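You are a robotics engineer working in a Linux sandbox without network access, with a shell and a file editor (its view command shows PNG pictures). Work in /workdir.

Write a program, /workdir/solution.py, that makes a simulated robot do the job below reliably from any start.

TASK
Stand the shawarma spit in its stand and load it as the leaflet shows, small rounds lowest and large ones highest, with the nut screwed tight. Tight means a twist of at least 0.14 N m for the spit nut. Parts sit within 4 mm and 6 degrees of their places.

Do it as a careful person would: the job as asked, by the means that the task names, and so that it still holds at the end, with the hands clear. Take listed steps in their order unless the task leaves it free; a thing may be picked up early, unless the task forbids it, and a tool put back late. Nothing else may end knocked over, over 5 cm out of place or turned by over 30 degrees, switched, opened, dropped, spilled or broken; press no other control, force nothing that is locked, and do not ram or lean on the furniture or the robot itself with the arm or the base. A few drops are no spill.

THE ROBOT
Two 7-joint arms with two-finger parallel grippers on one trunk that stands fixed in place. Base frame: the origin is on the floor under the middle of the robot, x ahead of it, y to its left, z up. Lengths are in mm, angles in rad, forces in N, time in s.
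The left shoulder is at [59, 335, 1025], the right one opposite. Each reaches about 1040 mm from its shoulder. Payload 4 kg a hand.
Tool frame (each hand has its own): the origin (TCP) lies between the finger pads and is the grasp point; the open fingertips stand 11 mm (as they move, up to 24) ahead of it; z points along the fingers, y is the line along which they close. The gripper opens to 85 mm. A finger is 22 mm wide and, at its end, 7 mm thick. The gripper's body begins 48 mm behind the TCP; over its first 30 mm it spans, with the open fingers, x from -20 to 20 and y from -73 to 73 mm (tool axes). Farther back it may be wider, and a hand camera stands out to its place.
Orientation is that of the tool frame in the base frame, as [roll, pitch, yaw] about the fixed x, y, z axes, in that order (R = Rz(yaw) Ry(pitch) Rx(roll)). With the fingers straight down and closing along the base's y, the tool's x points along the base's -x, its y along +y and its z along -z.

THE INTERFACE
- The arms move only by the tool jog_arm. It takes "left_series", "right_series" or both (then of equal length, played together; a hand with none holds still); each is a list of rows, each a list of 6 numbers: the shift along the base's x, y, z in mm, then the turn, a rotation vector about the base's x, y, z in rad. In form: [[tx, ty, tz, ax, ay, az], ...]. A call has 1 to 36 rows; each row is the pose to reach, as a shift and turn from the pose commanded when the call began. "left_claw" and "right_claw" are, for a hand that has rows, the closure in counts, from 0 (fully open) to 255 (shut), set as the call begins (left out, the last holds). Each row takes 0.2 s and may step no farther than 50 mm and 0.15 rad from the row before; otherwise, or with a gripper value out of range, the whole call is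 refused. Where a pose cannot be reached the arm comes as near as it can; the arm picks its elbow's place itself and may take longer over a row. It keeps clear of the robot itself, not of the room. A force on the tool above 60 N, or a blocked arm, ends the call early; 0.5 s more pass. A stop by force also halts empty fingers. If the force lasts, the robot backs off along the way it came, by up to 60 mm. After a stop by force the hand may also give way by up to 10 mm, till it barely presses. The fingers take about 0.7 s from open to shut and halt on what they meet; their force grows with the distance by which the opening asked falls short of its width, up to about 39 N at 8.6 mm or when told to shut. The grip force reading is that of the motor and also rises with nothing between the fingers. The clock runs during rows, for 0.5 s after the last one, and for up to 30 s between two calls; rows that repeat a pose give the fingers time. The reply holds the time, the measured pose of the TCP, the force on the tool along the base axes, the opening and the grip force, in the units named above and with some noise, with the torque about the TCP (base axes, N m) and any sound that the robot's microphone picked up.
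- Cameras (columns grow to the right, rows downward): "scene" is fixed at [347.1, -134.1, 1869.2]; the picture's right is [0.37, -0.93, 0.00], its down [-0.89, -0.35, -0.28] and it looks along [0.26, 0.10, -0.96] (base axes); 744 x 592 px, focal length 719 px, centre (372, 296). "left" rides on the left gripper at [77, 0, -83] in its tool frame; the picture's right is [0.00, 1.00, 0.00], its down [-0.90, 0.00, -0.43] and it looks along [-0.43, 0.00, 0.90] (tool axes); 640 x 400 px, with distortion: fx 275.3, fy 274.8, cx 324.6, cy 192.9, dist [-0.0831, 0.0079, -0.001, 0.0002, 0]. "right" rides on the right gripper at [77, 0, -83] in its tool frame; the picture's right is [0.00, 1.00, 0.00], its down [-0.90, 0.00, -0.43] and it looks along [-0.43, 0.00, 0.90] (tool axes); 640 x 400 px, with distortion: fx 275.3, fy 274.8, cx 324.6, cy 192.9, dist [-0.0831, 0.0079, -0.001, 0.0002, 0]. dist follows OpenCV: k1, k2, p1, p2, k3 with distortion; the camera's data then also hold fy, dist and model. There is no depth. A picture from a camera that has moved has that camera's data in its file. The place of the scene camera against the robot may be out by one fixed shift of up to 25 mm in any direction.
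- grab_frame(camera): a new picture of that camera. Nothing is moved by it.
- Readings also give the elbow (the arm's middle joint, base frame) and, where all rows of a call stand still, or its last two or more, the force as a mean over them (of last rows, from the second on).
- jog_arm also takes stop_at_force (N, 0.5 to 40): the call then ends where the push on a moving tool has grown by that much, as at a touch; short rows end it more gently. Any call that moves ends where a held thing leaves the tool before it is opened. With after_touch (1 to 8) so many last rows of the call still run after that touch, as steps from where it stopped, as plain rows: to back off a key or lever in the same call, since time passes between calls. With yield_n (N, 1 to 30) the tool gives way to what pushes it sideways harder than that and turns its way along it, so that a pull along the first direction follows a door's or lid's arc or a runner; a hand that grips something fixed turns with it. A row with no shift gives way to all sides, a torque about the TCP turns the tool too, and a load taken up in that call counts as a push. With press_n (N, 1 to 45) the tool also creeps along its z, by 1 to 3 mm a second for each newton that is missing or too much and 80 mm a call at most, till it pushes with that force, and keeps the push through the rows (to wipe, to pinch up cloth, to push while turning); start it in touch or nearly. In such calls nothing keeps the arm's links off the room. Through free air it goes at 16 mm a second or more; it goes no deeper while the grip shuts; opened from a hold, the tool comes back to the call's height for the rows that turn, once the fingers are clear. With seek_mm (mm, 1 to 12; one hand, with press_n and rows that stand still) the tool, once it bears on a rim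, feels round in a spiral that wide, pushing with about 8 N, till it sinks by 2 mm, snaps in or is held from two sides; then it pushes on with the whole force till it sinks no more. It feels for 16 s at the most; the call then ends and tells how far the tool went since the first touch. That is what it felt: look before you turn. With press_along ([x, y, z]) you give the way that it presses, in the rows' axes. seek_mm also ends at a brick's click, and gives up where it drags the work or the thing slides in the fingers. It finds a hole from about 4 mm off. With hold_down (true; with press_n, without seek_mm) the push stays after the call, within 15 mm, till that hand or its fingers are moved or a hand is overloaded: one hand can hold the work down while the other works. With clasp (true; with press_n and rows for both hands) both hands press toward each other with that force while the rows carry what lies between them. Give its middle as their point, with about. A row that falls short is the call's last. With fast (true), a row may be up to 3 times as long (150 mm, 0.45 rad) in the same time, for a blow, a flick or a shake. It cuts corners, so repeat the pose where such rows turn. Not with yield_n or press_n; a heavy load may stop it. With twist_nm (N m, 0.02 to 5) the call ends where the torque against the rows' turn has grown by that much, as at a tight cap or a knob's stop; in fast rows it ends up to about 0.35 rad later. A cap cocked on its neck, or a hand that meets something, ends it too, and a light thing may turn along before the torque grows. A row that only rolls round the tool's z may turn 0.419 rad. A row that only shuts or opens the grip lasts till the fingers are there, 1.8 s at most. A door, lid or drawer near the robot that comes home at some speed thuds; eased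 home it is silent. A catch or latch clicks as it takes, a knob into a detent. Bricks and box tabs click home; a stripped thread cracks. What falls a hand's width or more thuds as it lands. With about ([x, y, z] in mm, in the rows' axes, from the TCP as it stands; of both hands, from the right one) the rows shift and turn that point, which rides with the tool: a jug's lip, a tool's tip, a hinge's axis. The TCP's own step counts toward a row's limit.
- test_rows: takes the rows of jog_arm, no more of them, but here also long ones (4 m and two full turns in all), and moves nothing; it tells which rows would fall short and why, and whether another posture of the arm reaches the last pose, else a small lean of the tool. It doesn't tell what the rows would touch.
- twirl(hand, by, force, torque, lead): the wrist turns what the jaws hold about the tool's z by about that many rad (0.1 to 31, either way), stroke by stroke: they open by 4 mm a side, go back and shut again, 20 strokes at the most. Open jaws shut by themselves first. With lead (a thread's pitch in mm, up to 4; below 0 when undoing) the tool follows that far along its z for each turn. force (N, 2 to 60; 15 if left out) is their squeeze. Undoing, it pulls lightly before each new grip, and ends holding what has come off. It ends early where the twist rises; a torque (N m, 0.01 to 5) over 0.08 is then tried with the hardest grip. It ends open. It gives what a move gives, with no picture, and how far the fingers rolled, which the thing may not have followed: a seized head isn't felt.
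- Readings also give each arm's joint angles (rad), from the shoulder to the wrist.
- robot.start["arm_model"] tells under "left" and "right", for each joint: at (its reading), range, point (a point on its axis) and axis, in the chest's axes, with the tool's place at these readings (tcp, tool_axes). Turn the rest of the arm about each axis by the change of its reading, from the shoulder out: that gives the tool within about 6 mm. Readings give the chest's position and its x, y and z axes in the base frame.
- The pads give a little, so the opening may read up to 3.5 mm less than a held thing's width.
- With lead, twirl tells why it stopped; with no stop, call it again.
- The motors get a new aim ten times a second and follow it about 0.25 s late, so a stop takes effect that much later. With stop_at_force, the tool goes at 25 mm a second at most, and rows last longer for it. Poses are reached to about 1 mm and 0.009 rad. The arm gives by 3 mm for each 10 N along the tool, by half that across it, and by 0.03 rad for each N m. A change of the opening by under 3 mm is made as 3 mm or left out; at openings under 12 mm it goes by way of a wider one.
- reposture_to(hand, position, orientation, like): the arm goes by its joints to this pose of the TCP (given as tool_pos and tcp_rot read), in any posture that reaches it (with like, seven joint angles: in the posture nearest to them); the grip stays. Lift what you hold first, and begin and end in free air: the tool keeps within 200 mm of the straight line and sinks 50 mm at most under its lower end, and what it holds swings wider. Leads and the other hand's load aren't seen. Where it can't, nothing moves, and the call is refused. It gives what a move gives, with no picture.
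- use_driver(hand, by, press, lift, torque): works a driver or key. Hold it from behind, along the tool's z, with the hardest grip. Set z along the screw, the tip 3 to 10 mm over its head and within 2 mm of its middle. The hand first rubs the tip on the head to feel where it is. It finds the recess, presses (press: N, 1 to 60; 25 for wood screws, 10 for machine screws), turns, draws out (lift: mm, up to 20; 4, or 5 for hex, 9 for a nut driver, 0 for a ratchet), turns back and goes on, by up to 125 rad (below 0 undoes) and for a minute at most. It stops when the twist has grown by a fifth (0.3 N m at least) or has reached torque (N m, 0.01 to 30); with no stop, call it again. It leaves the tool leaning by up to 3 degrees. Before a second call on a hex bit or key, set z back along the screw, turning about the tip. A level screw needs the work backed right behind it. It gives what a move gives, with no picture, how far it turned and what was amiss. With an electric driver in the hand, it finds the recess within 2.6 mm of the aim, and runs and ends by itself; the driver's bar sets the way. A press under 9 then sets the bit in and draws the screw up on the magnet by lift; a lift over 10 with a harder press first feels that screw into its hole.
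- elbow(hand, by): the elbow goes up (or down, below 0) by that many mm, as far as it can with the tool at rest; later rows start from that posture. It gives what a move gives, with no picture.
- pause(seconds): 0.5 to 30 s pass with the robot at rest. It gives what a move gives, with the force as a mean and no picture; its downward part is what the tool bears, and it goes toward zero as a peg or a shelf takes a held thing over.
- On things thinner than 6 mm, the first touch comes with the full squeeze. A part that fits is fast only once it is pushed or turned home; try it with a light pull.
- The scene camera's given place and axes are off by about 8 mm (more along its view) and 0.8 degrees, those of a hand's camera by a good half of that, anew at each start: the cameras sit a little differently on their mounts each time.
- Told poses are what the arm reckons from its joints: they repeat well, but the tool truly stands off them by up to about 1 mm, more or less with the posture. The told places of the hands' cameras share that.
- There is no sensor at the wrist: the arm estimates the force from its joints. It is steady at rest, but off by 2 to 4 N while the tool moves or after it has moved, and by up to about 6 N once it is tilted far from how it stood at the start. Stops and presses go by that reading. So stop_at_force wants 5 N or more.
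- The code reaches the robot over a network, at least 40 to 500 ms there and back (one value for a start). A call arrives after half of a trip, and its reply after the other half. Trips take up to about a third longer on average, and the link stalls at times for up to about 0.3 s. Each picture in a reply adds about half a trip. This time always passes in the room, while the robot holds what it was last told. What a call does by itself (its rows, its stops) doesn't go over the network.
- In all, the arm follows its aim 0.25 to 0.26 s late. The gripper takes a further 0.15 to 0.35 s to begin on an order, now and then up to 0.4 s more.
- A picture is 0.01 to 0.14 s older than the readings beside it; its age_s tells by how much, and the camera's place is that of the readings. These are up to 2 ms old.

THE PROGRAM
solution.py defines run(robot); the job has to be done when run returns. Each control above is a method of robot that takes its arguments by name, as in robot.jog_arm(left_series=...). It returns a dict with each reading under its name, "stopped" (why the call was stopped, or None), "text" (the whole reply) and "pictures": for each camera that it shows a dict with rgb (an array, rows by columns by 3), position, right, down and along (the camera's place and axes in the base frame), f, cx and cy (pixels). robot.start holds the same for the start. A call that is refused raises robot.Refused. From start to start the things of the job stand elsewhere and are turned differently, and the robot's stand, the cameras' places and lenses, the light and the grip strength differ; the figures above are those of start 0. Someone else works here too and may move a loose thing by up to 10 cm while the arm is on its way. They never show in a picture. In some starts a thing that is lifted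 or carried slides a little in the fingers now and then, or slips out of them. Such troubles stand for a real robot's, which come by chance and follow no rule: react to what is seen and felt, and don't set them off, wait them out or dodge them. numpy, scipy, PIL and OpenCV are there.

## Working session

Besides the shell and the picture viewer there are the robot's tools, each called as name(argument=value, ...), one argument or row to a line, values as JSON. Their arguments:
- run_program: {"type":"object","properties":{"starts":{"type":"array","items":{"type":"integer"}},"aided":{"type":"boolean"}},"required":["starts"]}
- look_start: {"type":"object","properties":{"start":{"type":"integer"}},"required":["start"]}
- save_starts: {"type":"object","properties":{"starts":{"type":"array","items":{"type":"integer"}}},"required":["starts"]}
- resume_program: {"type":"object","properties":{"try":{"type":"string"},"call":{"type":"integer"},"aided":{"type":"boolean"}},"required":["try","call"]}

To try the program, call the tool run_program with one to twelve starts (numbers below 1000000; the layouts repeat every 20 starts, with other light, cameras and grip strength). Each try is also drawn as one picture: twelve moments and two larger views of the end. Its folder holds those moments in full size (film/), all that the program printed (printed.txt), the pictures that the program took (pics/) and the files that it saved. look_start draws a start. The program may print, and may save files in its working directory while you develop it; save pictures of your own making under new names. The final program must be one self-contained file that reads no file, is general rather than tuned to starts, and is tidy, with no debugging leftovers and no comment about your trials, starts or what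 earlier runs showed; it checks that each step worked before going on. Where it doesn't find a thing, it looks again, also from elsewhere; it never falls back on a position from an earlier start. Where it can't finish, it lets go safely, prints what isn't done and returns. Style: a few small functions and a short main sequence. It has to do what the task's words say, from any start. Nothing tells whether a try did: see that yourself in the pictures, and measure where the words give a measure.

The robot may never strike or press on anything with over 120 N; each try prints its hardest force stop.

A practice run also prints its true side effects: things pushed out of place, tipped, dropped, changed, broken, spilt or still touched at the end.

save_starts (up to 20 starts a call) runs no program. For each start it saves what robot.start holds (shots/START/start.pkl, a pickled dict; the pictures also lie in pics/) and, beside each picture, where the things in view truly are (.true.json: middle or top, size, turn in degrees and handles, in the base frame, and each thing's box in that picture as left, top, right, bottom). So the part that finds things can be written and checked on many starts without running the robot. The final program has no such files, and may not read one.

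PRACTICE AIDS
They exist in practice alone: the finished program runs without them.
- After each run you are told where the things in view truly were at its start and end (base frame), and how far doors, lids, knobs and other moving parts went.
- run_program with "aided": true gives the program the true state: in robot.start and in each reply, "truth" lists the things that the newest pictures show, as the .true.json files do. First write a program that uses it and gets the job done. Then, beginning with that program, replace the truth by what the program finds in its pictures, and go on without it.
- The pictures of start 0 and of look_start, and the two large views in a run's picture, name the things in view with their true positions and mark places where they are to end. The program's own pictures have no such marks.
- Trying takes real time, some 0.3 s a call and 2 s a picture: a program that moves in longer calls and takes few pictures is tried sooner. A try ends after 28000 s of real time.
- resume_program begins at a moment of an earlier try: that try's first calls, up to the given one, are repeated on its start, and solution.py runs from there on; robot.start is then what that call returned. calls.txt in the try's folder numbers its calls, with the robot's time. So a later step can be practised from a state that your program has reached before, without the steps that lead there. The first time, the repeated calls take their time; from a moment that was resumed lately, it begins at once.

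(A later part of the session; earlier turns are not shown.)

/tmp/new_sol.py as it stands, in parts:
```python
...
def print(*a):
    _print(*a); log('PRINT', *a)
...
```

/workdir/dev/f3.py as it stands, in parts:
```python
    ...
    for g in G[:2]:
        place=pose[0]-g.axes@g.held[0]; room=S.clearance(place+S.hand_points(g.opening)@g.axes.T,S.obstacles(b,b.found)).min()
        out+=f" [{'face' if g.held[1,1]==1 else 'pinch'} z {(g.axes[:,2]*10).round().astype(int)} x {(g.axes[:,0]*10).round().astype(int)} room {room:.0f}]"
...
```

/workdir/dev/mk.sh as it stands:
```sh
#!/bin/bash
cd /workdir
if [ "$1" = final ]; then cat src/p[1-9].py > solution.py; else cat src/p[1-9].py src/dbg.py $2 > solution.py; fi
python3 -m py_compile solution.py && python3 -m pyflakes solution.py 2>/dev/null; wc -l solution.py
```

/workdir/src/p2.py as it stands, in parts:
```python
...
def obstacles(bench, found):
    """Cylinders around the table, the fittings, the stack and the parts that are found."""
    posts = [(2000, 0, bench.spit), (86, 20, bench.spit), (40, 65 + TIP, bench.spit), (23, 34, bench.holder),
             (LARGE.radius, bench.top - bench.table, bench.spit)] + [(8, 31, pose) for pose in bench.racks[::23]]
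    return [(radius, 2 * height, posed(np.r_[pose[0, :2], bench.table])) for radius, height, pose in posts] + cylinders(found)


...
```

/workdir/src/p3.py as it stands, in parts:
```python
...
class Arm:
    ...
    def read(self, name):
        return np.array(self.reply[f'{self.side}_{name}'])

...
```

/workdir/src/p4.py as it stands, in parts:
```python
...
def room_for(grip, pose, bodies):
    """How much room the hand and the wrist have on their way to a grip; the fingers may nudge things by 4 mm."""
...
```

```bash
cd /workdir; cat src/p4.py
```

```text
# ---------------------------------------------------------------- the spit

TWISTS = (0, 3, 6, 9, 6, 3, 0, -3, -6, -9, -6, -3, 0, 4, 8, 12, 15, 10, 5, 0, -4, -8, -12, -15)


def take_spit(bench, arm, spit):
    """Grip the spit low on its shaft after a close look; gives its pose in the tool frame."""
    axes = arm.leaning(25, 55)
    before = spit[0] + 73 * UP - 70 * axes[:, 2]
    arm.opening = OPEN
    arm.go((np.r_[before[:2], arm.place[2]], axes), (before, axes))
    views = bench.look()
    spit = find('spit', SHAFT, around(spit, (30, 30, 0), 2), views, leeway(FLAT, 0.005 * FLAT))
    bench.socket = fit(SOCKET, bench.socket, views, leeway(FLAT, 0.01 * FLAT))
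    arm.go((spit[0] + 73 * spit[1] - 8 * axes[:, 2], axes), step=10, stop_at_force=10)
    arm.grip(0)
    return arm.relative(spit)


def insert_spit(arm, held, seat):
    """Lower the square foot into the socket; where it stays on the rim, turn it to and fro."""
    axes = arm.axes
    arm.settle(seat + 36 * UP - axes @ held[0], axes)
    arm.shift(-45 * UP, step=4, stop_at_force=8)
    for angle in TWISTS:
        if arm.absolute(held)[0, 2] < seat[2] + 15:
            break
        turned = turn(np.radians(angle) * UP) @ axes
        stance = np.r_[(seat - turned @ held[0])[:2], arm.place[2]], turned
        arm.move(stance, stance, stance, press_n=8, press_along=[0, 0, -1])
    arm.shift(-20 * UP, step=4, stop_at_force=10)
    require(arm.absolute(held)[0, 2] < seat[2] + 15, 'the spit does not go into the stand')


def stand_spit(bench):
    spit = find_spit(bench, np.array([bench.holder[0] + 33 * UP, bench.spit[0]]))
    if np.linalg.norm(spit[0] - bench.socket[0]) > 15:
        arm, watcher = bench.hands_for(spit[0])
        aside = watcher.stance((560, 200, 1000), 35, 70)
        watcher.go(aside, (bench.socket[0] + watcher.own(-80, 100, 126), watcher.leaning(50, 70)))
        held = take_spit(bench, arm, spit)
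        arm.carry('spit', (arm.place + 55 * UP, arm.axes), step=10)
        held, seat = find_held_spit(bench, arm, watcher, held), bench.spit[0]
        twist = np.arctan2(np.cross(bench.holder[1], bench.socket[1])[2], bench.holder[1] @ bench.socket[1])
        axes = turn(((twist + np.pi / 4) % (np.pi / 2) - np.pi / 4) * UP) @ arm.axes
        over = seat + 50 * UP - axes @ held[0]
        arm.carry('spit', (np.r_[arm.place[:2], over[2]], arm.axes), (over, axes), step=10, stop_at_force=10)
        insert_spit(arm, find_held_spit(bench, arm, watcher, held), seat)
        arm.release(40, -60 * arm.axes[:, 2])
        find('spit in the stand', SHAFT, around(bench.spit, (1, 1, 0), 1), bench.look(), leeway(0.5 * FLAT, 0.005 * FLAT))
        watcher.go(aside)
    for each in bench.arms:
        each.home()


# ---------------------------------------------------------------- taking

# The tool's axes, the part's pose in the tool frame, the way out to a place for a close look, and the two openings.
Grip = collections.namedtuple('Grip', 'axes held back opening squeeze')


def face_grip(part, y, z):
    """A grip on the two faces of a round."""
    spare = (LARGE.radius - part.radius) / 4  # keeps the knuckles off larger neighbours
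    held = posed((part.radius + spare - 0.5) * AXES[2], AXES[1])
    return Grip(np.column_stack([np.cross(y, z), y, z]), held, -50 * z, part.radius / 2, part.squeeze)


def usual_grip(arm, part, pose):
    """The grip for a round in its rack, or for one of the parts that stand on the table."""
    if part in ROUNDS:
        across = -np.sign(pose[1, 1]) * pose[1]
        ahead = unit(np.cross(UP, across))
        return face_grip(part, across, unit(ahead - 0.45 * np.cross(across, ahead)))
    axes = arm.leaning(30, 42)
    middle = [-4, 0, 15] + (part.height / 2 - (14 if part is TOMATO else 11)) * UP @ axes
    return Grip(axes, posed(middle, UP @ axes), 60 * UP, 2 * part.radius + 16, part.squeeze)


def fingertip(opening):
    """How far the fingertips stand ahead of the TCP."""
    return np.sqrt(57.15 ** 2 - (opening / 2 - 5.87) ** 2) - 32.85


def pinch(arm, part, normal, inward, tilt):
    """A grip on a lying round, with the corner of the inner finger in its hole and the outer one, a little lower, at its rim."""
    dip = turn(-arm.sign * np.radians(part.height / 2 - 3) * arm.inward(inward))
    axes, opening = aligning(UP, normal) @ dip @ arm.leaning(inward, tilt), part.radius + 6
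    middle = [-11, arm.sign * (opening / 2 + 3.5), fingertip(opening)] + (min(8, part.height) - part.height / 2) * normal @ axes
    return Grip(axes, posed(middle, normal @ axes), 35 * normal, opening, part.radius - 11.5)


def room_for(grip, pose, bodies):
    """How much room the hand and the wrist have on their way to a grip; the fingers may nudge things by 4 mm."""
    half, tip = grip.opening / 2, fingertip(grip.opening)
    finger = np.r_[grid((-11, half, tip - 22), (11, half + 7, tip), 7.33), grid((-11, half, -44), (11, half + 11, 0), 11)]
    points = np.r_[finger, finger * [1, -1, 1], grid((-16, -half - 30, -72), (16, half + 30, -50), 11),
                   grid((-50, -39, -120), (95, 39, -80), 13), grid((-45, -45, -330), (45, 45, -150), 30)]
    way = np.array([0 * UP, grip.back / 2, grip.back, grip.back + 30 * UP, grip.back + 90 * UP])
    return (clearance(pose[0] + way[:, None] + (points - grip.held[0]) @ grip.axes.T, bodies) + 4 * (points[:, 2] > -45)).min()


def free_grips(bench, arm, part, pose):
    """The grips on a fallen round that leave room for the hand, the most promising first."""
    normal, bodies, rated = pose[1] * np.copysign(1, pose[1, 2]), obstacles(bench, bench.found), []
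    faces = [(face_grip(part, y, z), 2) for z in spokes(normal, 36) for y in (normal, -normal) if z[2] > -0.72]
    pinches = [(pinch(arm, part, normal, inward, tilt), -abs(tilt - 45) / 5) for inward in range(-60, 100, 10) for tilt in (31, 38, 45, 55)]
    for grip, bonus in faces + pinches:
        wrist = pose[0] - grip.axes @ (grip.held[0] + 310 * AXES[2])
        strain = Rotation.from_matrix(grip.axes.T @ arm.leaning(15, 50)).magnitude()
        if strain < 1.6 and 270 < np.linalg.norm(wrist - arm.own(*SHOULDER_JOINT)) < 705:
            room = room_for(grip, pose, bodies)
            failures = sum(np.trace(grip.axes.T @ axes) > 2.8 for axes in bench.tried)  # of grips much like this one
            rated += [(min(room, 8) + bonus - 3 * strain - 6 * failures, grip)] * int(room > -2)
    return [grip for _, grip in sorted(rated, key=lambda each: -each[0])]


def take(bench, arm, part, pose, grip):
    """Grip a part after a close look at it; gives its pose in the tool frame."""
    arm.opening = grip.opening
    for _ in range(3):
        before = pose[0] - grip.axes @ grip.held[0] + grip.back
        arm.go((before + 90 * UP, grip.axes))
        arm.go((before, grip.axes), step=15, stop_at_force=15)
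        expected, pose = pose, find_again(bench, arm, part, pose)
        if part in ROUNDS or np.linalg.norm(pose[0] - expected[0]) < 10:
            break
        arm.shift(90 * UP)
    skew = aligning(expected[1], pose[1])
    place = pose[0] - skew @ grip.axes @ grip.held[0]
    axes = grip.axes if expected[1] @ pose[1] > 0.992 else skew @ grip.axes  # a slight skew straightens in the grip
    arm.settle(place + skew @ grip.back, axes, stop_at_force=15)
    arm.move((place, axes), step=8, stop_at_force=8)
    require(np.linalg.norm(arm.place - place) < 4, f'the way to the {part.name} is blocked')
    arm.grip(grip.squeeze)
    require(arm.holding, f'the fingers missed the {part.name}')
    held = grip.held.copy()
    held[0, ::2] = arm.relative(pose)[0, ::2]
    return held


def hand_over(bench, giver, taker, part, held):
    """Let the other hand take a pinched round by its faces; gives its pose in that hand."""
    way = [(giver.place + 110 * UP, giver.axes)]
    for outward, inward in (150, 25), (-110, 50):
        axes = pinch(giver, part, UP, inward, np.degrees(np.arccos(abs(held[1, 2])))).axes
        way.append((bench.spit[0] + giver.own(30, outward, TIP + 55) - axes @ held[0], axes))
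    giver.carry(part.name, *way, step=20)
    _, y, z = taker.leaning(35, 90, 90 * taker.sign).T
    held = take(bench, taker, part, giver.absolute(held), face_grip(part, y, z)._replace(opening=40))
    giver.release(giver.read('gripper_width') + 5, 50 * UP)
    giver.home()
    taker.way_back = [(np.r_[taker.place[:2], bench.table + 100], taker.axes)]
    return held


def retrieve(bench, arm, other, part, pose):
    """Pick up a fallen round; gives the hand that has it in the end, the free hand, and the round's pose in the tool frame."""
    other.home()
    for grip in free_grips(bench, arm, part, pose)[:5]:
        before = pose[0] - grip.axes @ grip.held[0] + grip.back
        if arm.move((before + max(90, 260 - abs(before[1] - bench.spit[0, 1])) * UP, grip.axes)):
            bench.tried.append(grip.axes)
            held, offset = take(bench, arm, part, pose, grip), (pose[0] - bench.spit[0]) * [1, 1, 0]
            aside = unit(offset) * max(0, part.radius + LARGE.radius + 12 - np.linalg.norm(offset))  # out from under the stack
            arm.carry(part.name, (arm.place + 10 * UP + aside / 3, arm.axes), (arm.place + 30 * UP + aside, arm.axes), step=5)
            return (arm, other, held) if held[1, 1] == 1 else (other, arm, hand_over(bench, arm, other, part, held))
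        arm.home()
    raise Mishap(f'there is no room to grip the {part.name}')


# ---------------------------------------------------------------- loading

HOVER = 12


def bring(bench, arm, part, held):
    """Lift a part and bring it beside the tip of the spit, its hole upright."""
    level = bench.spit[0] + (TIP + HOVER + part.height / 2) * UP
    arm.carry(part.name, (arm.place + 50 * UP, arm.axes), step=12)
    if part in ROUNDS:
        axes, ahead = arm.leaning(28, 90, 90 * arm.sign), (part.radius + 15) * arm.inward(28)
        way = [(arm.place + (level - arm.absolute(held)[0]) * UP, arm.axes), (level + arm.own(-10, 160, 6) - axes @ held[0], axes)]
    else:
        axes, ahead = arm.leaning(55, 42), (part.radius + 35) * arm.inward(55)
        way = [(arm.place + 70 * UP, axes), (level + arm.own(-70, 130, 20) - axes @ held[0], axes)]
    arm.carry(part.name, *way, (level - ahead - axes @ held[0], axes), step=35)


def thread(bench, arm, part, held):
    """Set the hole of a held part over the tip of the spit and lower it on; gives its pose in the tool frame."""
    beside, axes, tip = arm.place, arm.axes, bench.spit[0] + TIP * UP
    depth = 17 if part is NUT else min(34, tip[2] - bench.top + 1)
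    for misses in range(16):
        held = find_held(bench, arm, part, held)
        axis = axes @ held[1] * np.sign(axes[2] @ held[1])
        if axis[2] < 0.98:
            axes = turn(np.cross(axis, UP)) @ axes
        aim = tip + part.hole / 4 * np.sqrt(misses) * heading(137.5 * misses)
        over = aim + (HOVER + part.height / 2) * UP - axes @ held[0]
        arm.go((np.r_[arm.place[:2], over[2]], axes))
        arm.settle(over, axes)
        arm.shift(-(HOVER + depth) * UP, step=4, stop_at_force=7)
        if not arm.holding or over[2] - HOVER - arm.place[2] > (4 if part is NUT else depth - 7):
            return held
        if part is NUT and not arm.shift(8 * UP, step=1.5, stop_at_force=9):  # once on the thread it withstands a pull
            return held
        arm.go((over, axes), (np.r_[beside[:2], over[2]], axes), step=15)
    raise Mishap(f'the {part.name} does not go onto the spit')


def lay(bench, arm, part, held):
    """Lower a threaded part as far as the fingers fit, let it go and draw the hand back."""
    if part in ROUNDS:
        height = max(bench.table + 105, bench.top + part.height / 2 + 24)
        opening, back = max(2 * (height - bench.top - 16), part.height + 10), -45 * arm.axes[:, 2]
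    else:
        height = bench.top + part.height / 2 + (8 if part is NUT else 1)
        opening, back = 2 * part.radius + 16, 40 * UP - 50 * arm.inward(55)
    arm.shift((height - arm.absolute(held)[0, 2]) * UP, step=5, stop_at_force=15 if part in ROUNDS else 7)
    arm.release(opening, back)


def load(bench, part):
    """Put one part on the spit."""
    pose = next((pose for other, pose in bench.found if other is part), None)
    require(pose is not None, f'the {part.name} is not to be seen')
    bench.found = [entry for entry in bench.found if entry[1] is not pose]
    arm, watcher = bench.hands_for(pose[0])
    arm.home()
    if part in ROUNDS and not in_rack(bench, pose):
        arm, watcher, held = retrieve(bench, arm, watcher, part, pose)
    else:
        bench.watch(watcher)
        held = take(bench, arm, part, pose, usual_grip(arm, part, pose))
    bring(bench, arm, part, held)
    bench.watch(watcher)
    lay(bench, arm, part, thread(bench, arm, part, held))
    require(on_stack(bench, part, bench.look()), f'the {part.name} is not on the stack')
    arm.shift(arm.own(-10, 100, 0))
    bench.tried = []


# ---------------------------------------------------------------- the nut

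STROKE = np.linspace(-28, 39.5, 11)  # inward headings of the left hand; four and a half of the nut's 24 knurls
NUT_IN_HAND = np.array([-7.5, 0, 18.8])
PITCH, TIGHT = 1, 0.14


def about_nut(arm, middle, angle):
    axes = arm.leaning(angle, 42)
    return middle - axes @ NUT_IN_HAND, axes


def knurls(arm, middle):
    """Where the nut's middle is, and the phase of its knurls."""
    view = arm.look()
    middle = find('nut', NUT, around(posed(middle), (4, 4, 0), 1), [view], leeway(0.5 * FLAT))[0]
    ring = sample(view.smooth, view.project(middle + 7 * UP + 13.2 * spokes(UP, 240))[None])[0].sum(1)
    return middle, np.angle(np.fft.rfft(ring)[24])


def stroke(arm, middle, lowest):
    """Turn the nut on by one stroke with the hardest grip and come back; gives the twist that it bore at the end."""
    arm.grip(0)
    require(arm.holding, 'the fingers missed the nut')
    heights = np.maximum(middle[2] - PITCH * (STROKE - STROKE[0]) / 360, lowest)
    arm.go(*[about_nut(arm, np.r_[middle[:2], height], angle) for height, angle in zip(heights, STROKE)][1:])
    twist = arm.read('moment')[2]
    arm.grip(38)
    twist -= arm.read('moment')[2]
    middle[2] = heights[-1]
    arm.go(*[about_nut(arm, middle, angle) for angle in STROKE[-2::-1]])
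    return twist


def tighten(bench):
    """Screw the nut down till it stays behind in the turning fingers."""
    arm, middle, lowest = bench.left, bench.spit[0] + TIP * UP, bench.spit[0, 2] + SHOULDER + NUT.height / 2
    for each in bench.arms:
        each.home()
    arm.reposture(arm.stance(*SURVEY[0]), WRIST_DOWN)
    arm.opening = 45
    arm.go(about_nut(arm, middle + 50 * UP, 28))
    middle, _ = knurls(arm, middle)
    arm.go(about_nut(arm, middle, 28), step=10, stop_at_force=10)
    arm.go(*[about_nut(arm, middle, angle) for angle in STROKE[8::-1]])
    _, phase = knurls(arm, middle)
    twists, tight = [], False
    for _ in range(60):
        twist, before = stroke(arm, middle, lowest), phase
        _, phase = knurls(arm, middle)
        twists = twists[-4:] + [twist] if np.cos(phase - before) > 0.3 else []
        tight = len(twists) == 5 and np.median(twists) > TIGHT
        if tight:
            break
    arm.release(45, 50 * UP)
    require(tight, 'the nut does not come tight')


# ---------------------------------------------------------------- the job

def persist(bench, parts, step, *arguments, done=lambda: False):
    """Carry out a step; after a mishap clear the hands, look over the table anew and try again."""
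    for _ in range(5):
        try:
            return step(bench, *arguments)
        except Mishap as mishap:
            print(mishap)
        bench.clear_hands()
        bench.survey()
        if done():
            return
        bench.found = find_parts(bench, parts)
        if parts and parts[0] in ROUNDS:
            bench.found = with_fallen(bench, parts, bench.found)
    raise Mishap('giving up')


def run(robot):
    bench, parts = Bench(robot), ROUNDS + TOPS
    try:
        bench.get_bearings()
        bench.found = find_parts(bench, parts)
        persist(bench, parts, stand_spit)
        while parts:
            persist(bench, parts, load, parts[0], done=lambda: on_stack(bench, parts[0], bench.views))
            bench.loaded.append(parts.pop(0))
        persist(bench, parts, tighten)
    except (Mishap, robot.Refused) as mishap:
        print(mishap, '- not done:', ', '.join([part.name for part in parts] + ['tightening the nut']))
    bench.clear_hands()
```

```bash
cd /workdir; python3 - <<'E'
import re
for f in ('dev/n12.py','dev/f3.py'):
    s=open(f).read()
    s2=re.sub(r"room = clearance\(pose\[0\] - g\.axes @ g\.held\[0\] \+ hand_points\(g\.opening\) @ g\.axes\.T, obstacles\(bench, bench\.found\)\)\.min\(\)","room = room_for(g, pose, obstacles(bench, bench.found))",s)
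    print(f, s!=s2, 'hand_points' in s2)
    open(f,'w').write(s2)
E
dev/mk.sh dev dev/n12.py
```

```text
dev/n12.py True False
dev/f3.py False True
1197 solution.py
```

run_program(
  starts=[20,21,22,24,25,26],
  aided=true,
)

```text
start 20: the program ran to its end; ended at 595 s after 244 calls; force stops 0; side effects: none; picture: runs/035_start20/film.png
truly, at the start (base frame, mm): shawarma spit middle [625.0, 170.0, 877.0], turned -90.0 degrees; foot plate middle [760.0, -194.0, 787.0], turned 90.0 degrees; small chicken round middle [760.0, 286.0, 789.0], turned 90.0 degrees; small chicken round middle [760.0, -286.0, 789.0], turned 90.0 degrees; fat round middle [760.0, 194.0, 794.0], turned 90.0 degrees; medium chicken round middle [760.0, 240.0, 799.0], turned -180.0 degrees; medium chicken round middle [760.0, -148.0, 799.0], turned -180.0 degrees; medium chicken round middle [760.0, -378.0, 799.0], turned -180.0 degrees; fat round middle [760.0, -332.0, 794.0], turned 90.0 degrees; large chicken round middle [760.0, 332.0, 809.0], turned 90.0 degrees; large chicken round middle [760.0, 148.0, 809.0], turned 90.0 degrees; large chicken round middle [760.0, -240.0, 809.0], turned 90.0 degrees; onion half middle [574.0, -99.0, 750.0], turned -108.0 degrees; cored tomato middle [618.0, -237.0, 757.0], turned -105.0 degrees; top collar middle [501.0, -261.0, 746.0], turned -92.0 degrees; spit nut middle [649.0, 281.0, 747.0], turned -127.0 degrees
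truly, at the end (base frame, mm): shawarma spit middle [690.0, 0.0, 877.0], turned -90.0 degrees; foot plate middle [777.0, -159.0, 788.0], turned -163.0 degrees; small chicken round middle [760.0, 286.0, 789.0], turned 90.0 degrees; small chicken round middle [760.0, -286.0, 789.0], turned 90.0 degrees; fat round middle [760.0, 194.0, 794.0], turned 90.0 degrees; medium chicken round middle [760.0, 240.0, 799.0], turned -180.0 degrees; medium chicken round middle [760.0, -144.0, 799.0], turned -90.0 degrees; medium chicken round middle [760.0, -378.0, 799.0], turned -180.0 degrees; fat round middle [760.0, -332.0, 794.0], turned 90.0 degrees; large chicken round middle [760.0, 332.0, 809.0], turned 90.0 degrees; large chicken round middle [760.0, 148.0, 809.0], turned 90.0 degrees; large chicken round middle [760.0, -240.0, 809.0], turned 90.0 degrees; onion half middle [574.0, -99.0, 750.0], turned -108.0 degrees; cored tomato middle [618.0, -237.0, 757.0], turned -105.0 degrees; top collar middle [501.0, -261.0, 746.0], turned -92.0 degrees; spit nut middle [649.0, 281.0, 747.0], turned -127.0 degrees
DROP 0 foot plate 111
the foot plate is not to be seen
the foot plate is not to be seen
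there is no room to grip the foot plate
the foot plate is not to be seen
giving up - not done: 15

start 21: the program ran to its end; ended at 928 s after 355 calls; force stops 0; side effects: none; picture: runs/035_start21/film.png
truly, at the start (base frame, mm): shawarma spit middle [625.0, 170.0, 877.0], turned -90.0 degrees; foot plate middle [760.0, -194.0, 787.0], turned 90.0 degrees; small chicken round middle [760.0, 286.0, 789.0], turned 90.0 degrees; small chicken round middle [760.0, -286.0, 789.0], turned 90.0 degrees; fat round middle [760.0, 194.0, 794.0], turned 90.0 degrees; medium chicken round middle [760.0, 240.0, 799.0], turned 180.0 degrees; medium chicken round middle [760.0, -148.0, 799.0], turned 180.0 degrees; medium chicken round middle [760.0, -378.0, 799.0], turned 180.0 degrees; fat round middle [760.0, -332.0, 794.0], turned 90.0 degrees; large chicken round middle [760.0, 332.0, 809.0], turned 90.0 degrees; large chicken round middle [760.0, 148.0, 809.0], turned 90.0 degrees; large chicken round middle [760.0, -240.0, 809.0], turned 90.0 degrees; onion half middle [647.0, -208.0, 750.0], turned -85.0 degrees; cored tomato middle [535.0, -126.0, 757.0], turned -118.0 degrees; top collar middle [565.0, -214.0, 746.0], turned -125.0 degrees; spit nut middle [548.0, 192.0, 747.0], turned -108.0 degrees
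truly, at the end (base frame, mm): shawarma spit middle [690.0, 0.0, 877.0], turned -90.0 degrees; small chicken round middle [1020.0, 102.0, 747.0], turned 149.0 degrees; small chicken round middle [689.0, -1.0, 793.0], turned -30.0 degrees; fat round middle [760.0, 194.0, 794.0], turned 90.0 degrees; medium chicken round middle [760.0, 240.0, 799.0], turned 180.0 degrees; medium chicken round middle [760.0, -148.0, 799.0], turned 180.0 degrees; medium chicken round middle [760.0, -378.0, 799.0], turned 180.0 degrees; fat round middle [760.0, -332.0, 794.0], turned 90.0 degrees; large chicken round middle [760.0, 332.0, 809.0], turned -90.0 degrees; large chicken round middle [760.0, 148.0, 809.0], turned 90.0 degrees; large chicken round middle [767.0, -235.0, 809.0], turned -90.0 degrees; onion half middle [647.0, -208.0, 750.0], turned -85.0 degrees; cored tomato middle [529.0, -185.0, 757.0], turned -122.0 degrees; top collar middle [565.0, -214.0, 746.0], turned -125.0 degrees; spit nut middle [548.0, 192.0, 747.0], turned -108.0 degrees
DROP 1 small round 75
DROP 2 small round 145
there is no room to grip the small round
there is no room to grip the small round
there is no room to grip the small round
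the way to the small round is blocked
giving up - not done: 13

start 22: the program ran to its end; ended at 1113 s after 500 calls; force stops 0; side effects: none; picture: runs/035_start22/film.png
truly, at the start (base frame, mm): shawarma spit middle [625.0, 170.0, 877.0], turned -90.0 degrees; foot plate middle [760.0, -194.0, 787.0], turned 90.0 degrees; small chicken round middle [760.0, 286.0, 789.0], turned 90.0 degrees; small chicken round middle [760.0, -286.0, 789.0], turned 90.0 degrees; fat round middle [760.0, 194.0, 794.0], turned 90.0 degrees; medium chicken round middle [760.0, 240.0, 799.0], turned 180.0 degrees; medium chicken round middle [760.0, -148.0, 799.0], turned 180.0 degrees; medium chicken round middle [760.0, -378.0, 799.0], turned 180.0 degrees; fat round middle [760.0, -332.0, 794.0], turned 90.0 degrees; large chicken round middle [760.0, 332.0, 809.0], turned 90.0 degrees; large chicken round middle [760.0, 148.0, 809.0], turned 90.0 degrees; large chicken round middle [760.0, -240.0, 809.0], turned 90.0 degrees; onion half middle [519.0, -137.0, 750.0], turned -59.0 degrees; cored tomato middle [617.0, -241.0, 757.0], turned -98.0 degrees; top collar middle [518.0, -336.0, 746.0], turned -79.0 degrees; spit nut middle [554.0, 189.0, 747.0], turned -99.0 degrees
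truly, at the end (base frame, mm): shawarma spit middle [690.0, 0.0, 877.0], turned -90.0 degrees; small chicken round middle [689.0, 0.0, 793.0], turned -92.0 degrees; small chicken round middle [689.0, -1.0, 807.0], turned -32.0 degrees; fat round middle [760.0, 194.0, 794.0], turned 90.0 degrees; medium chicken round middle [812.0, 75.0, 755.0], turned -65.0 degrees; medium chicken round middle [760.0, -148.0, 799.0], turned 180.0 degrees; medium chicken round middle [688.0, 0.0, 835.0], turned -34.0 degrees; fat round middle [689.0, 0.0, 821.0], turned 6.0 degrees; large chicken round middle [760.0, 337.0, 809.0], turned -90.0 degrees; large chicken round middle [760.0, 148.0, 809.0], turned 90.0 degrees; large chicken round middle [760.0, -235.0, 809.0], turned -90.0 degrees; onion half middle [519.0, -137.0, 750.0], turned -59.0 degrees; cored tomato middle [617.0, -241.0, 757.0], turned -98.0 degrees; top collar middle [518.0, -336.0, 746.0], turned -79.0 degrees; spit nut middle [554.0, 189.0, 747.0], turned -99.0 degrees
DROP 1 small round 122
DROP 3 fat round 146
DROP 5 medium round 172
there is no room to grip the medium round
there is no room to grip the medium round
there is no room to grip the medium round
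there is no room to grip the medium round
giving up - not done: 10

start 24: the program ran to its end; ended at 1611 s after 650 calls; force stops 0; side effects: none; picture: runs/035_start24/film.png
truly, at the start (base frame, mm): shawarma spit middle [625.0, 170.0, 877.0], turned -90.0 degrees; foot plate middle [760.0, -194.0, 787.0], turned 90.0 degrees; small chicken round middle [760.0, 286.0, 789.0], turned 90.0 degrees; small chicken round middle [760.0, -286.0, 789.0], turned 90.0 degrees; fat round middle [760.0, 194.0, 794.0], turned 90.0 degrees; medium chicken round middle [760.0, 240.0, 799.0], turned 180.0 degrees; medium chicken round middle [760.0, -148.0, 799.0], turned 180.0 degrees; medium chicken round middle [760.0, -378.0, 799.0], turned 180.0 degrees; fat round middle [760.0, -332.0, 794.0], turned 90.0 degrees; large chicken round middle [760.0, 332.0, 809.0], turned 90.0 degrees; large chicken round middle [760.0, 148.0, 809.0], turned 90.0 degrees; large chicken round middle [760.0, -240.0, 809.0], turned 90.0 degrees; onion half middle [543.0, -149.0, 750.0], turned -74.0 degrees; cored tomato middle [647.0, -270.0, 757.0], turned -98.0 degrees; top collar middle [640.0, -368.0, 746.0], turned -53.0 degrees; spit nut middle [638.0, 279.0, 747.0], turned -98.0 degrees
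truly, at the end (base frame, mm): shawarma spit middle [690.0, 0.0, 877.0], turned -90.0 degrees; small chicken round middle [690.0, 0.0, 793.0], turned -92.0 degrees; small chicken round middle [689.0, 0.0, 807.0], turned -38.0 degrees; fat round middle [760.0, 194.0, 794.0], turned 90.0 degrees; medium chicken round middle [688.0, 0.0, 835.0], turned -112.0 degrees; medium chicken round middle [856.0, -175.0, 756.0], turned 163.0 degrees; medium chicken round middle [688.0, -1.0, 849.0], turned 7.0 degrees; fat round middle [688.0, 0.0, 821.0], turned -34.0 degrees; large chicken round middle [760.0, 332.0, 809.0], turned 90.0 degrees; large chicken round middle [760.0, 148.0, 809.0], turned 90.0 degrees; large chicken round middle [774.0, -243.0, 809.0], turned 170.0 degrees; onion half middle [543.0, -149.0, 750.0], turned -74.0 degrees; cored tomato middle [646.0, -271.0, 757.0], turned -98.0 degrees; top collar middle [640.0, -368.0, 746.0], turned -53.0 degrees; spit nut middle [638.0, 279.0, 747.0], turned -98.0 degrees
DROP 0 foot plate 160
DROP 2 small round 77
DROP 4 medium round 175
DROP 5 medium round 82
DROP 6 medium round 138
the way to the medium round is blocked
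the right hand did not get where it was to go
the way to the medium round is blocked
the way to the medium round is blocked
giving up - not done: 9

start 25: the program ran to its end; ended at 1550 s after 711 calls; force stops 0; side effects: none; picture: runs/035_start25/film.png
truly, at the start (base frame, mm): shawarma spit middle [625.0, 170.0, 877.0], turned -90.0 degrees; foot plate middle [760.0, -194.0, 787.0], turned 90.0 degrees; small chicken round middle [760.0, 286.0, 789.0], turned 90.0 degrees; small chicken round middle [760.0, -286.0, 789.0], turned 90.0 degrees; fat round middle [760.0, 194.0, 794.0], turned 90.0 degrees; medium chicken round middle [760.0, 240.0, 799.0], turned 180.0 degrees; medium chicken round middle [760.0, -148.0, 799.0], turned 180.0 degrees; medium chicken round middle [760.0, -378.0, 799.0], turned 180.0 degrees; fat round middle [760.0, -332.0, 794.0], turned 90.0 degrees; large chicken round middle [760.0, 332.0, 809.0], turned 90.0 degrees; large chicken round middle [760.0, 148.0, 809.0], turned 90.0 degrees; large chicken round middle [760.0, -240.0, 809.0], turned 90.0 degrees; onion half middle [519.0, -51.0, 750.0], turned -115.0 degrees; cored tomato middle [545.0, -206.0, 757.0], turned -112.0 degrees; top collar middle [647.0, -275.0, 746.0], turned -120.0 degrees; spit nut middle [503.0, 227.0, 747.0], turned -78.0 degrees
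truly, at the end (base frame, mm): shawarma spit middle [690.0, 0.0, 877.0], turned -90.0 degrees; foot plate middle [690.0, 0.0, 783.0], turned -46.0 degrees; small chicken round middle [690.0, 1.0, 793.0], turned -99.0 degrees; small chicken round middle [689.0, -1.0, 807.0], turned -37.0 degrees; medium chicken round middle [689.0, 0.0, 835.0], turned -74.0 degrees; medium chicken round middle [689.0, 1.0, 863.0], turned -107.0 degrees; medium chicken round middle [689.0, 0.0, 849.0], turned -37.0 degrees; fat round middle [690.0, 0.0, 821.0], turned -34.0 degrees; large chicken round middle [689.0, 0.0, 905.0], turned -93.0 degrees; large chicken round middle [689.0, 0.0, 919.0], turned 170.0 degrees; large chicken round middle [689.0, 0.0, 891.0], turned -39.0 degrees; onion half middle [519.0, -51.0, 750.0], turned -115.0 degrees; cored tomato middle [545.0, -206.0, 757.0], turned -112.0 degrees; top collar middle [647.0, -275.0, 746.0], turned -120.0 degrees; spit nut middle [503.0, 227.0, 747.0], turned -78.0 degrees
DROP 4 medium round 73
the left hand did not get where it was to go
DROP 6 medium round 105
the way to the medium round is blocked
the medium round slipped out of the fingers
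the way to the medium round is blocked
DROP 10 large round 135

start 26: the program ran to its end; ended at 1384 s after 617 calls; force stops 0; side effects: none; picture: runs/035_start26/film.png
truly, at the start (base frame, mm): shawarma spit middle [625.0, 170.0, 877.0], turned -90.0 degrees; foot plate middle [760.0, -194.0, 787.0], turned 90.0 degrees; small chicken round middle [760.0, 286.0, 789.0], turned 90.0 degrees; small chicken round middle [760.0, -286.0, 789.0], turned 90.0 degrees; fat round middle [760.0, 194.0, 794.0], turned 90.0 degrees; medium chicken round middle [760.0, 240.0, 799.0], turned -180.0 degrees; medium chicken round middle [760.0, -148.0, 799.0], turned -180.0 degrees; medium chicken round middle [760.0, -378.0, 799.0], turned -180.0 degrees; fat round middle [760.0, -332.0, 794.0], turned 90.0 degrees; large chicken round middle [760.0, 332.0, 809.0], turned 90.0 degrees; large chicken round middle [760.0, 148.0, 809.0], turned 90.0 degrees; large chicken round middle [760.0, -240.0, 809.0], turned 90.0 degrees; onion half middle [581.0, -131.0, 750.0], turned -111.0 degrees; cored tomato middle [549.0, -242.0, 757.0], turned -56.0 degrees; top collar middle [607.0, -339.0, 746.0], turned -114.0 degrees; spit nut middle [495.0, 223.0, 747.0], turned -81.0 degrees
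truly, at the end (base frame, mm): shawarma spit middle [690.0, 0.0, 877.0], turned -90.0 degrees; foot plate middle [690.0, 0.0, 783.0], turned -33.0 degrees; small chicken round middle [689.0, 0.0, 793.0], turned -148.0 degrees; small chicken round middle [689.0, 0.0, 807.0], turned 74.0 degrees; fat round middle [689.0, 1.0, 877.0], turned -137.0 degrees; medium chicken round middle [689.0, 0.0, 835.0], turned -73.0 degrees; medium chicken round middle [689.0, 0.0, 863.0], turned -56.0 degrees; medium chicken round middle [690.0, 0.0, 849.0], turned -35.0 degrees; fat round middle [689.0, 0.0, 821.0], turned -59.0 degrees; large chicken round middle [689.0, 1.0, 905.0], turned -93.0 degrees; large chicken round middle [689.0, 0.0, 919.0], turned -94.0 degrees; large chicken round middle [689.0, 0.0, 891.0], turned -39.0 degrees; onion half middle [581.0, -131.0, 750.0], turned -111.0 degrees; cored tomato middle [549.0, -242.0, 757.0], turned -56.0 degrees; top collar middle [607.0, -339.0, 746.0], turned -114.0 degrees; spit nut middle [495.0, 223.0, 747.0], turned -81.0 degrees
DROP 1 small round 177
DROP 2 small round 107
DROP 3 fat round 93
DROP 4 medium round 65
DROP 7 fat round 147
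```

```bash
cd /workdir; for s in 20 21 22 24 25 26; do echo == $s; grep -E "PRINT|FALLEN|GRIP|STOP|LOADED" runs/035_start$s/log.txt | grep -v "insert_spit\|thread:\|lay:" | cut -c1-230; done
```

```text
== 20
PRINT DROP 0 foot plate 111
FALLEN fat round [ 759.6 -332.6  793.7] [0. 1. 0.] true ([760.0, -332.0, 794.0], 90) rack
PRINT the foot plate is not to be seen
FALLEN fat round [ 759.4 -332.8  793.7] [0. 1. 0.] true ([760.0, -332.0, 794.0], 90) rack
PRINT the foot plate is not to be seen
FALLEN foot plate [ 761.8 -131.5  810.8] [ 0.01 -0.99 -0.12] true ([777.0, -159.0, 788.0], 80) 
PRINT there is no room to grip the foot plate
FALLEN fat round [ 759.2 -332.8  793.7] [0. 1. 0.] true ([760.0, -332.0, 794.0], 90) rack
PRINT the foot plate is not to be seen
FALLEN fat round [ 759.4 -332.7  793.7] [0. 1. 0.] true ([760.0, -332.0, 794.0], 90) rack
PRINT giving up - not done: 15
== 21
LOADED 0 foot plate
PRINT DROP 1 small round 75
FALLEN small round [ 739.  -267.8  802.7] [-0.01 -0.85  0.53] true ([741.0, -267.0, 802.0], 59) 
GRIP face [ 1.   -0.06 -0.07] [0.09 0.53 0.84] room 9 of 19
LOADED 1 small round
PRINT DROP 2 small round 145
FALLEN small round [977.3 116.6 784.7] [-0.85  0.4  -0.33] true ([1020.0, 102.0, 747.0], 0) 
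PRINT there is no room to grip the small round
FALLEN small round [975.7 118.9 788.2] [-0.87  0.36 -0.33] true ([1020.0, 102.0, 747.0], 0) 
PRINT there is no room to grip the small round
FALLEN small round [976.2 112.6 793.5] [-0.98  0.16 -0.15] true ([1020.0, 102.0, 747.0], 0) 
PRINT there is no room to grip the small round
FALLEN small round [ 781.9 -224.8  820. ] [0.   0.99 0.15] true ([689.0, -1.0, 793.0], 0) 
GRIP face [ 0.72  0.1  -0.69] [ 0.7  -0.11  0.71] room -2 of 1
 320  849.6 jog take:885               r [ 728.1 -232.   862.1] F [ 0. -1.  2.] w 21.6 1.5 q [ 0.3  0.7  0.2  1.8  0.4 -0.3 -0.6] STOP stopped in row 6 (right hand): the force on the tool changed by as much as was asked; the comma
PRINT the way to the small round is blocked
FALLEN small round [978.7 115.5 783. ] [-0.85  0.4  -0.33] true ([1020.0, 102.0, 747.0], 0) 
PRINT giving up - not done: 13
== 22
LOADED 0 foot plate
PRINT DROP 1 small round 122
FALLEN small round [740.6 290.7 787.9] [ 0.05  0.47 -0.88] true ([741.0, 290.0, 787.0], 31) 
GRIP face [ 0.9  -0.41 -0.16] [0.43 0.78 0.45] room 7 of 21
LOADED 1 small round
LOADED 2 small round
PRINT DROP 3 fat round 146
FALLEN fat round [ 772.5 -281.2  795.3] [ 0.03  0.62 -0.79] true ([773.0, -281.0, 792.0], 40) 
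GRIP pinch [ 0.47 -0.19 -0.86] [ 0.22 -0.92  0.33] room 9 of 13
LOADED 3 fat round
LOADED 4 medium round
PRINT DROP 5 medium round 172
FALLEN medium round [811.5  75.2 755.1] [-0.04 -0.12  0.99] true ([812.0, 75.0, 755.0], 171) 
PRINT there is no room to grip the medium round
FALLEN medium round [811.8  75.1 754.7] [-0.04 -0.12  0.99] true ([812.0, 75.0, 755.0], 171) 
PRINT there is no room to grip the medium round
FALLEN medium round [811.2  75.5 755.8] [-0.03 -0.13  0.99] true ([812.0, 75.0, 755.0], 171) 
PRINT there is no room to grip the medium round
FALLEN medium round [811.1  75.7 756.4] [-0.03 -0.13  0.99] true ([812.0, 75.0, 755.0], 171) 
PRINT there is no room to grip the medium round
FALLEN medium round [811.8  74.9 754.7] [-0.04 -0.12  0.99] true ([812.0, 75.0, 755.0], 171) 
PRINT giving up - not done: 10
== 24
PRINT DROP 0 foot plate 160
FALLEN foot plate [ 675.8 -206.3  753.6] [ 0.24  0.   -0.97] true ([675.0, -207.0, 752.0], 167) 
GRIP pinch [ 0.75  0.21 -0.63] [0.57 0.27 0.77] room 3 of 12
LOADED 0 foot plate
LOADED 1 small round
PRINT DROP 2 small round 77
FALLEN small round [ 751.3 -284.6  787.8] [-0.01 -1.    0.01] true ([751.0, -286.0, 789.0], 90) rack
LOADED 2 small round
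LOADED 3 fat round
PRINT DROP 4 medium round 175
FALLEN medium round [753.9 245.4 800.1] [ 0.01 -0.89 -0.45] true ([756.0, 246.0, 795.0], 117) 
GRIP face [ 0.88  0.22 -0.42] [ 0.48 -0.39  0.78] room 11 of 8
LOADED 4 medium round
PRINT DROP 5 medium round 82
FALLEN medium round [ 753.2 -374.8  798.8] [ 0.   -1.    0.06] true ([752.0, -376.0, 799.0], 86) 
GRIP face [ 0.73 -0.04 -0.68] [0.68 0.05 0.73] room 41 of 6
LOADED 5 medium round
PRINT DROP 6 medium round 138
FALLEN medium round [ 856.9 -171.6  755.2] [0.13 0.   0.99] true ([856.0, -175.0, 756.0], 170) 
GRIP pinch [ 0.65 -0.38 -0.66] [ 0.57 -0.33  0.75] room 1 of 1
 488 1170.2 jog take:885               r [ 837.1 -194.9  806.3] F [-2. -1. -2.] w 58.4 0.0 q [ 0.8  1.3  1.1  1.1 -0.5  0.5 -0.8] STOP stopped in row 2 (right hand): the force on the tool changed by as much as was asked; the comma
PRINT the way to the medium round is blocked
FALLEN medium round [ 856.9 -172.1  755.2] [-0.13  0.   -0.99] true ([856.0, -175.0, 756.0], 170) 
GRIP pinch [ 0.65 -0.37 -0.66] [ 0.57 -0.34  0.75] room 1 of 1
 529 1291.3 jog take:884               r [ 835.9 -195.5  809.6] F [-1.  1. -2.] w 58.4 0.0 q [ 0.8  1.3  1.1  1.1 -0.5  0.5 -0.8] STOP stopped in row 1 (right hand): the force on the tool changed by as much as was asked; the comma
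PRINT the right hand did not get where it was to go
FALLEN medium round [ 856.7 -171.8  755.1] [-0.13  0.   -0.99] true ([856.0, -175.0, 756.0], 170) 
GRIP pinch [ 0.65 -0.37 -0.66] [ 0.57 -0.34  0.75] room 1 of 1
 572 1412.1 jog take:885               r [ 836.9 -195.1  810. ] F [-0. -0. -2.] w 58.4 0.1 q [ 0.8  1.3  1.   1.1 -0.5  0.5 -0.8] STOP stopped in row 1 (right hand): the force on the tool changed by as much as was asked; the comma
PRINT the way to the medium round is blocked
FALLEN medium round [ 856.7 -171.7  755.2] [0.12 0.   0.99] true ([856.0, -175.0, 756.0], 170) 
GRIP pinch [ 0.65 -0.38 -0.66] [ 0.57 -0.34  0.75] room 0 of 1
 615 1533.4 jog take:885               r [ 838.2 -195.3  809.1] F [-1.  1. -1.] w 58.0 0.0 q [ 0.8  1.3  1.1  1.1 -0.5  0.5 -0.8] STOP stopped in row 2 (right hand): the force on the tool changed by as much as was asked; the comma
PRINT the way to the medium round is blocked
FALLEN medium round [ 856.8 -171.7  754.9] [-0.13  0.   -0.99] true ([856.0, -175.0, 756.0], 170) 
PRINT giving up - not done: 9
== 25
LOADED 0 foot plate
LOADED 1 small round
LOADED 2 small round
LOADED 3 fat round
PRINT DROP 4 medium round 73
FALLEN medium round [755.8 281.6 793. ] [ 0.04  0.37 -0.93] true ([756.0, 280.0, 792.0], 25) 
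GRIP face [ 0.95 -0.31 -0.09] [0.33 0.87 0.36] room 8 of 20
 219  465.8 jog take:884               l [657.2 315.1 803.5] F [ 1.  0. -2.] w 25.8 0.1 q [-0.4  1.4 -0.1  2.1  0.7 -1.7 -0.9] STOP stopped in row 2 (left hand): the force on the tool changed by as much as was asked; the commanded
PRINT the left hand did not get where it was to go
FALLEN medium round [755.9 281.5 792.8] [ 0.04  0.37 -0.93] true ([756.0, 280.0, 792.0], 25) 
GRIP pinch [ 0.19 -0.27 -0.94] [ 0.29 -0.9   0.32] room 7 of 19
LOADED 4 medium round
LOADED 5 medium round
PRINT DROP 6 medium round 105
FALLEN medium round [787.4 -52.8 760.9] [-0.21  0.12 -0.97] true ([787.0, -54.0, 760.0], 16) 
GRIP pinch [ 0.49  0.38 -0.79] [0.82 0.12 0.56] room 6 of 16
PRINT the way to the medium round is blocked
FALLEN medium round [787.  -53.2 762. ] [ 0.21 -0.11  0.97] true ([787.0, -54.0, 760.0], 16) 
GRIP pinch [ 0.18  0.6  -0.78] [0.67 0.51 0.55] room 4 of 16
 420  925.9 jog retrieve:918           r [830.7 -87.7 802.1] F [ 2.  2. -0.] w 41.0 0.0 q [ 0.1  1.3  0.2  0.5  2.2 -1.2 -2.2] STOP stopped in row 6 (right hand): the held thing left the tool; the commanded pose is now the measure
PRINT the medium round slipped out of the fingers
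FALLEN medium round [802.  -60.1 759.3] [ 0.16 -0.1   0.98] true ([802.0, -60.0, 758.0], 13) 
GRIP pinch [ 0.57  0.25 -0.79] [0.81 0.01 0.58] room 8 of 19
 465 1047.1 jog take:885               r [806.8 -96.7 785.1] F [ 2.  1. -0.] w 58.1 0.0 q [ 0.1  1.1 -0.3  1.3  0.8  0.2 -0.8] STOP stopped in row 5 (right hand): the force on the tool changed by as much as was asked; the commande
PRINT the way to the medium round is blocked
FALLEN medium round [802.3 -59.6 758.5] [-0.17  0.11 -0.98] true ([802.0, -60.0, 758.0], 13) 
GRIP pinch [ 0.22  0.6  -0.77] [0.64 0.51 0.58] room 5 of 18
LOADED 6 medium round
LOADED 7 fat round
LOADED 8 large round
LOADED 9 large round
PRINT DROP 10 large round 135
FALLEN large round [712.5 199.3 771.4] [-0.37  0.04  0.93] true ([712.0, 197.0, 770.0], 23) 
GRIP pinch [ 0.8  -0.42 -0.43] [ 0.33 -0.28  0.9 ] room 10 of 59
LOADED 10 large round
== 26
LOADED 0 foot plate
PRINT DROP 1 small round 177
FALLEN small round [771.4 280.7 789. ] [-0.03  0.48  0.88] true ([773.0, 282.0, 787.0], 149) 
GRIP face [ 0.96  0.26 -0.11] [ 0.28 -0.84  0.46] room 4 of 5
LOADED 1 small round
PRINT DROP 2 small round 107
FALLEN small round [ 746.8 -291.7  789.2] [-0.04  0.47  0.88] true ([747.0, -290.0, 787.0], 149) 
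GRIP pinch [ 0.23  0.27 -0.93] [0.27 0.91 0.33] room 11 of 22
LOADED 2 small round
PRINT DROP 3 fat round 93
FALLEN large round [ 760.1 -240.2  807.7] [-0.02  1.    0.  ] true ([761.0, -240.0, 809.0], 90) rack
LOADED 3 fat round
PRINT DROP 4 medium round 65
FALLEN medium round [761.1 236.  802. ] [-0.    1.    0.09] true ([763.0, 236.0, 799.0], 96) 
GRIP face [ 0.72  0.06 -0.69] [ 0.69 -0.06  0.72] room 14 of 9
LOADED 4 medium round
LOADED 5 medium round
LOADED 6 medium round
PRINT DROP 7 fat round 147
FALLEN fat round [759.2 194.9 798.4] [-0.   -1.    0.01] true ([761.0, 195.0, 795.0], 90) rack
LOADED 7 fat round
LOADED 8 large round
LOADED 9 large round
LOADED 10 large round
```

```bash
cd /workdir; ls runs | sed 's/_start.*//' | uniq -c | tr '\n' ' '; echo; for d in runs/*; do if [ -f $d/log.txt ] && ! grep -q "PRINT DROP" $d/log.txt; then n=$(grep -c "slipped" $d/log.txt); if [ $n -gt 0 ]; then echo "$d: $(grep -h 'PRINT' $d/log.txt | tr '\n' ';' | cut -c1-260)"; grep -h "held thing left" $d/log.txt | cut -c1-110; fi; fi; done
```

```text
      1 002       2 003       1 004       1 005       2 006       4 007       8 008       1 009       1 010       1 011       1 012       8 013       4 014       8 015       2 016       1 017       1 018       4 019       2 020       8 021       2 022       2 023       1 024       1 025       1 026       8 027       4 028       8 029       4 030       4 031       6 032       6 033       8 034       6 035 
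runs/021_start1: PRINT the tomato slipped out of the fingers;
 344  616.6 jog bring:741              r [ 529.5 -128.6  818.9] F [0. 2. 4.] w 48.4 0.1 q [ 0.4  0.7  0.2  2.3
runs/021_start8: PRINT the onion half slipped out of the fingers;
runs/028_start0: 
 314  627.5 jog _run0:974              r [ 693.3 -379.9  866.5] F [-5.  1. -1.] w 10.0 0.0 q [ 0.   0.8  0.2  
 417  837.4 jog take:736               r [ 703.8 -149.7  818.9] F [-4.  0.  3.] w 10.0 0.1 q [ 0.5  1.   0.2  
runs/028_start23: 
runs/028_start3: 
 137  269.2 jog _run0:975              l [ 705.1  148.6 1054.1] F [0. 0. 2.] w 9.0 0.1 q [ 1.1  0.6  0.9  1.9 
 377  704.4 jog _run0:974              l [707.8 194.1 861.9] F [-0.  0.  3.] w 10.1 0.0 q [ 0.6  0.9  0.4  2. 
runs/033_start12: PRINT the spit in the stand is not to be seen;PRINT the spit slipped out of the fingers;PRINT the spit slipped out of the fingers;PRINT the way of the spit is blocked;PRINT the spit slipped out of the fingers;PRINT giving up - not done: 15;
 147  362.7 jog stand_spit:798         r [ 716.9 -133.5  926.9] F [-2. -0. -2.] w 0.0 25.7 q [ 0.4  0.7  0.3  
runs/034_start113: PRINT the medium round slipped out of the fingers;PRINT the spit nut is not to be seen;
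 198  411.8 jog bring:937              r [ 675.1 -165.9 1039.4] F [-2. -3.  2.] w 10.1 0.1 q [ 0.9  0.7  0.7  
runs/034_start114: PRINT the foot plate slipped out of the fingers;PRINT the fingers missed the foot plate;PRINT the top collar slipped out of the fingers;PRINT the top collar slipped out of the fingers;PRINT the top collar slipped out of the fingers;
  71  151.3 jog bring:937              r [ 718.  -194.5 1041. ] F [ 0. -2. -0.] w 0.0 29.1 q [ 0.7  0.5  0.5  
 610 1049.8 jog bring:937              r [ 623.4 -169.7  983.1] F [ 2. -1. -1.] w 0.0 28.6 q [ 0.1  0.5  0.2  
 658 1142.8 jog bring:937              r [ 618.4 -170.4  858.2] F [ 1. -0. -3.] w 0.0 30.8 q [-0.1  0.7 -0.2  
 706 1233.7 jog bring:930              r [ 663.8 -243.   813.8] F [ 2. -1. -1.] w 0.0 28.1 q [ 0.   0.8  0.1  
runs/034_start115: PRINT the foot plate slipped out of the fingers;PRINT the way to the foot plate is blocked;PRINT the way to the foot plate is blocked;PRINT the way to the foot plate is blocked;PRINT the right hand did not get where it was to go;PRINT giving up - not done: foo
  69  163.6 jog bring:937              r [ 685.9 -189.7 1034.8] F [ 2.  1. -2.] w 0.0 22.9 q [ 0.8  0.6  0.6  
```

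```bash
cd /workdir; dev/mk.sh final; python3 -m pyflakes --version; awk '{ if (length($0) > 130) n++ } END { print n " lines over 130" }' solution.py
```

```text
1085 solution.py
14 lines over 130
python3.13: No module named pyflakes
```

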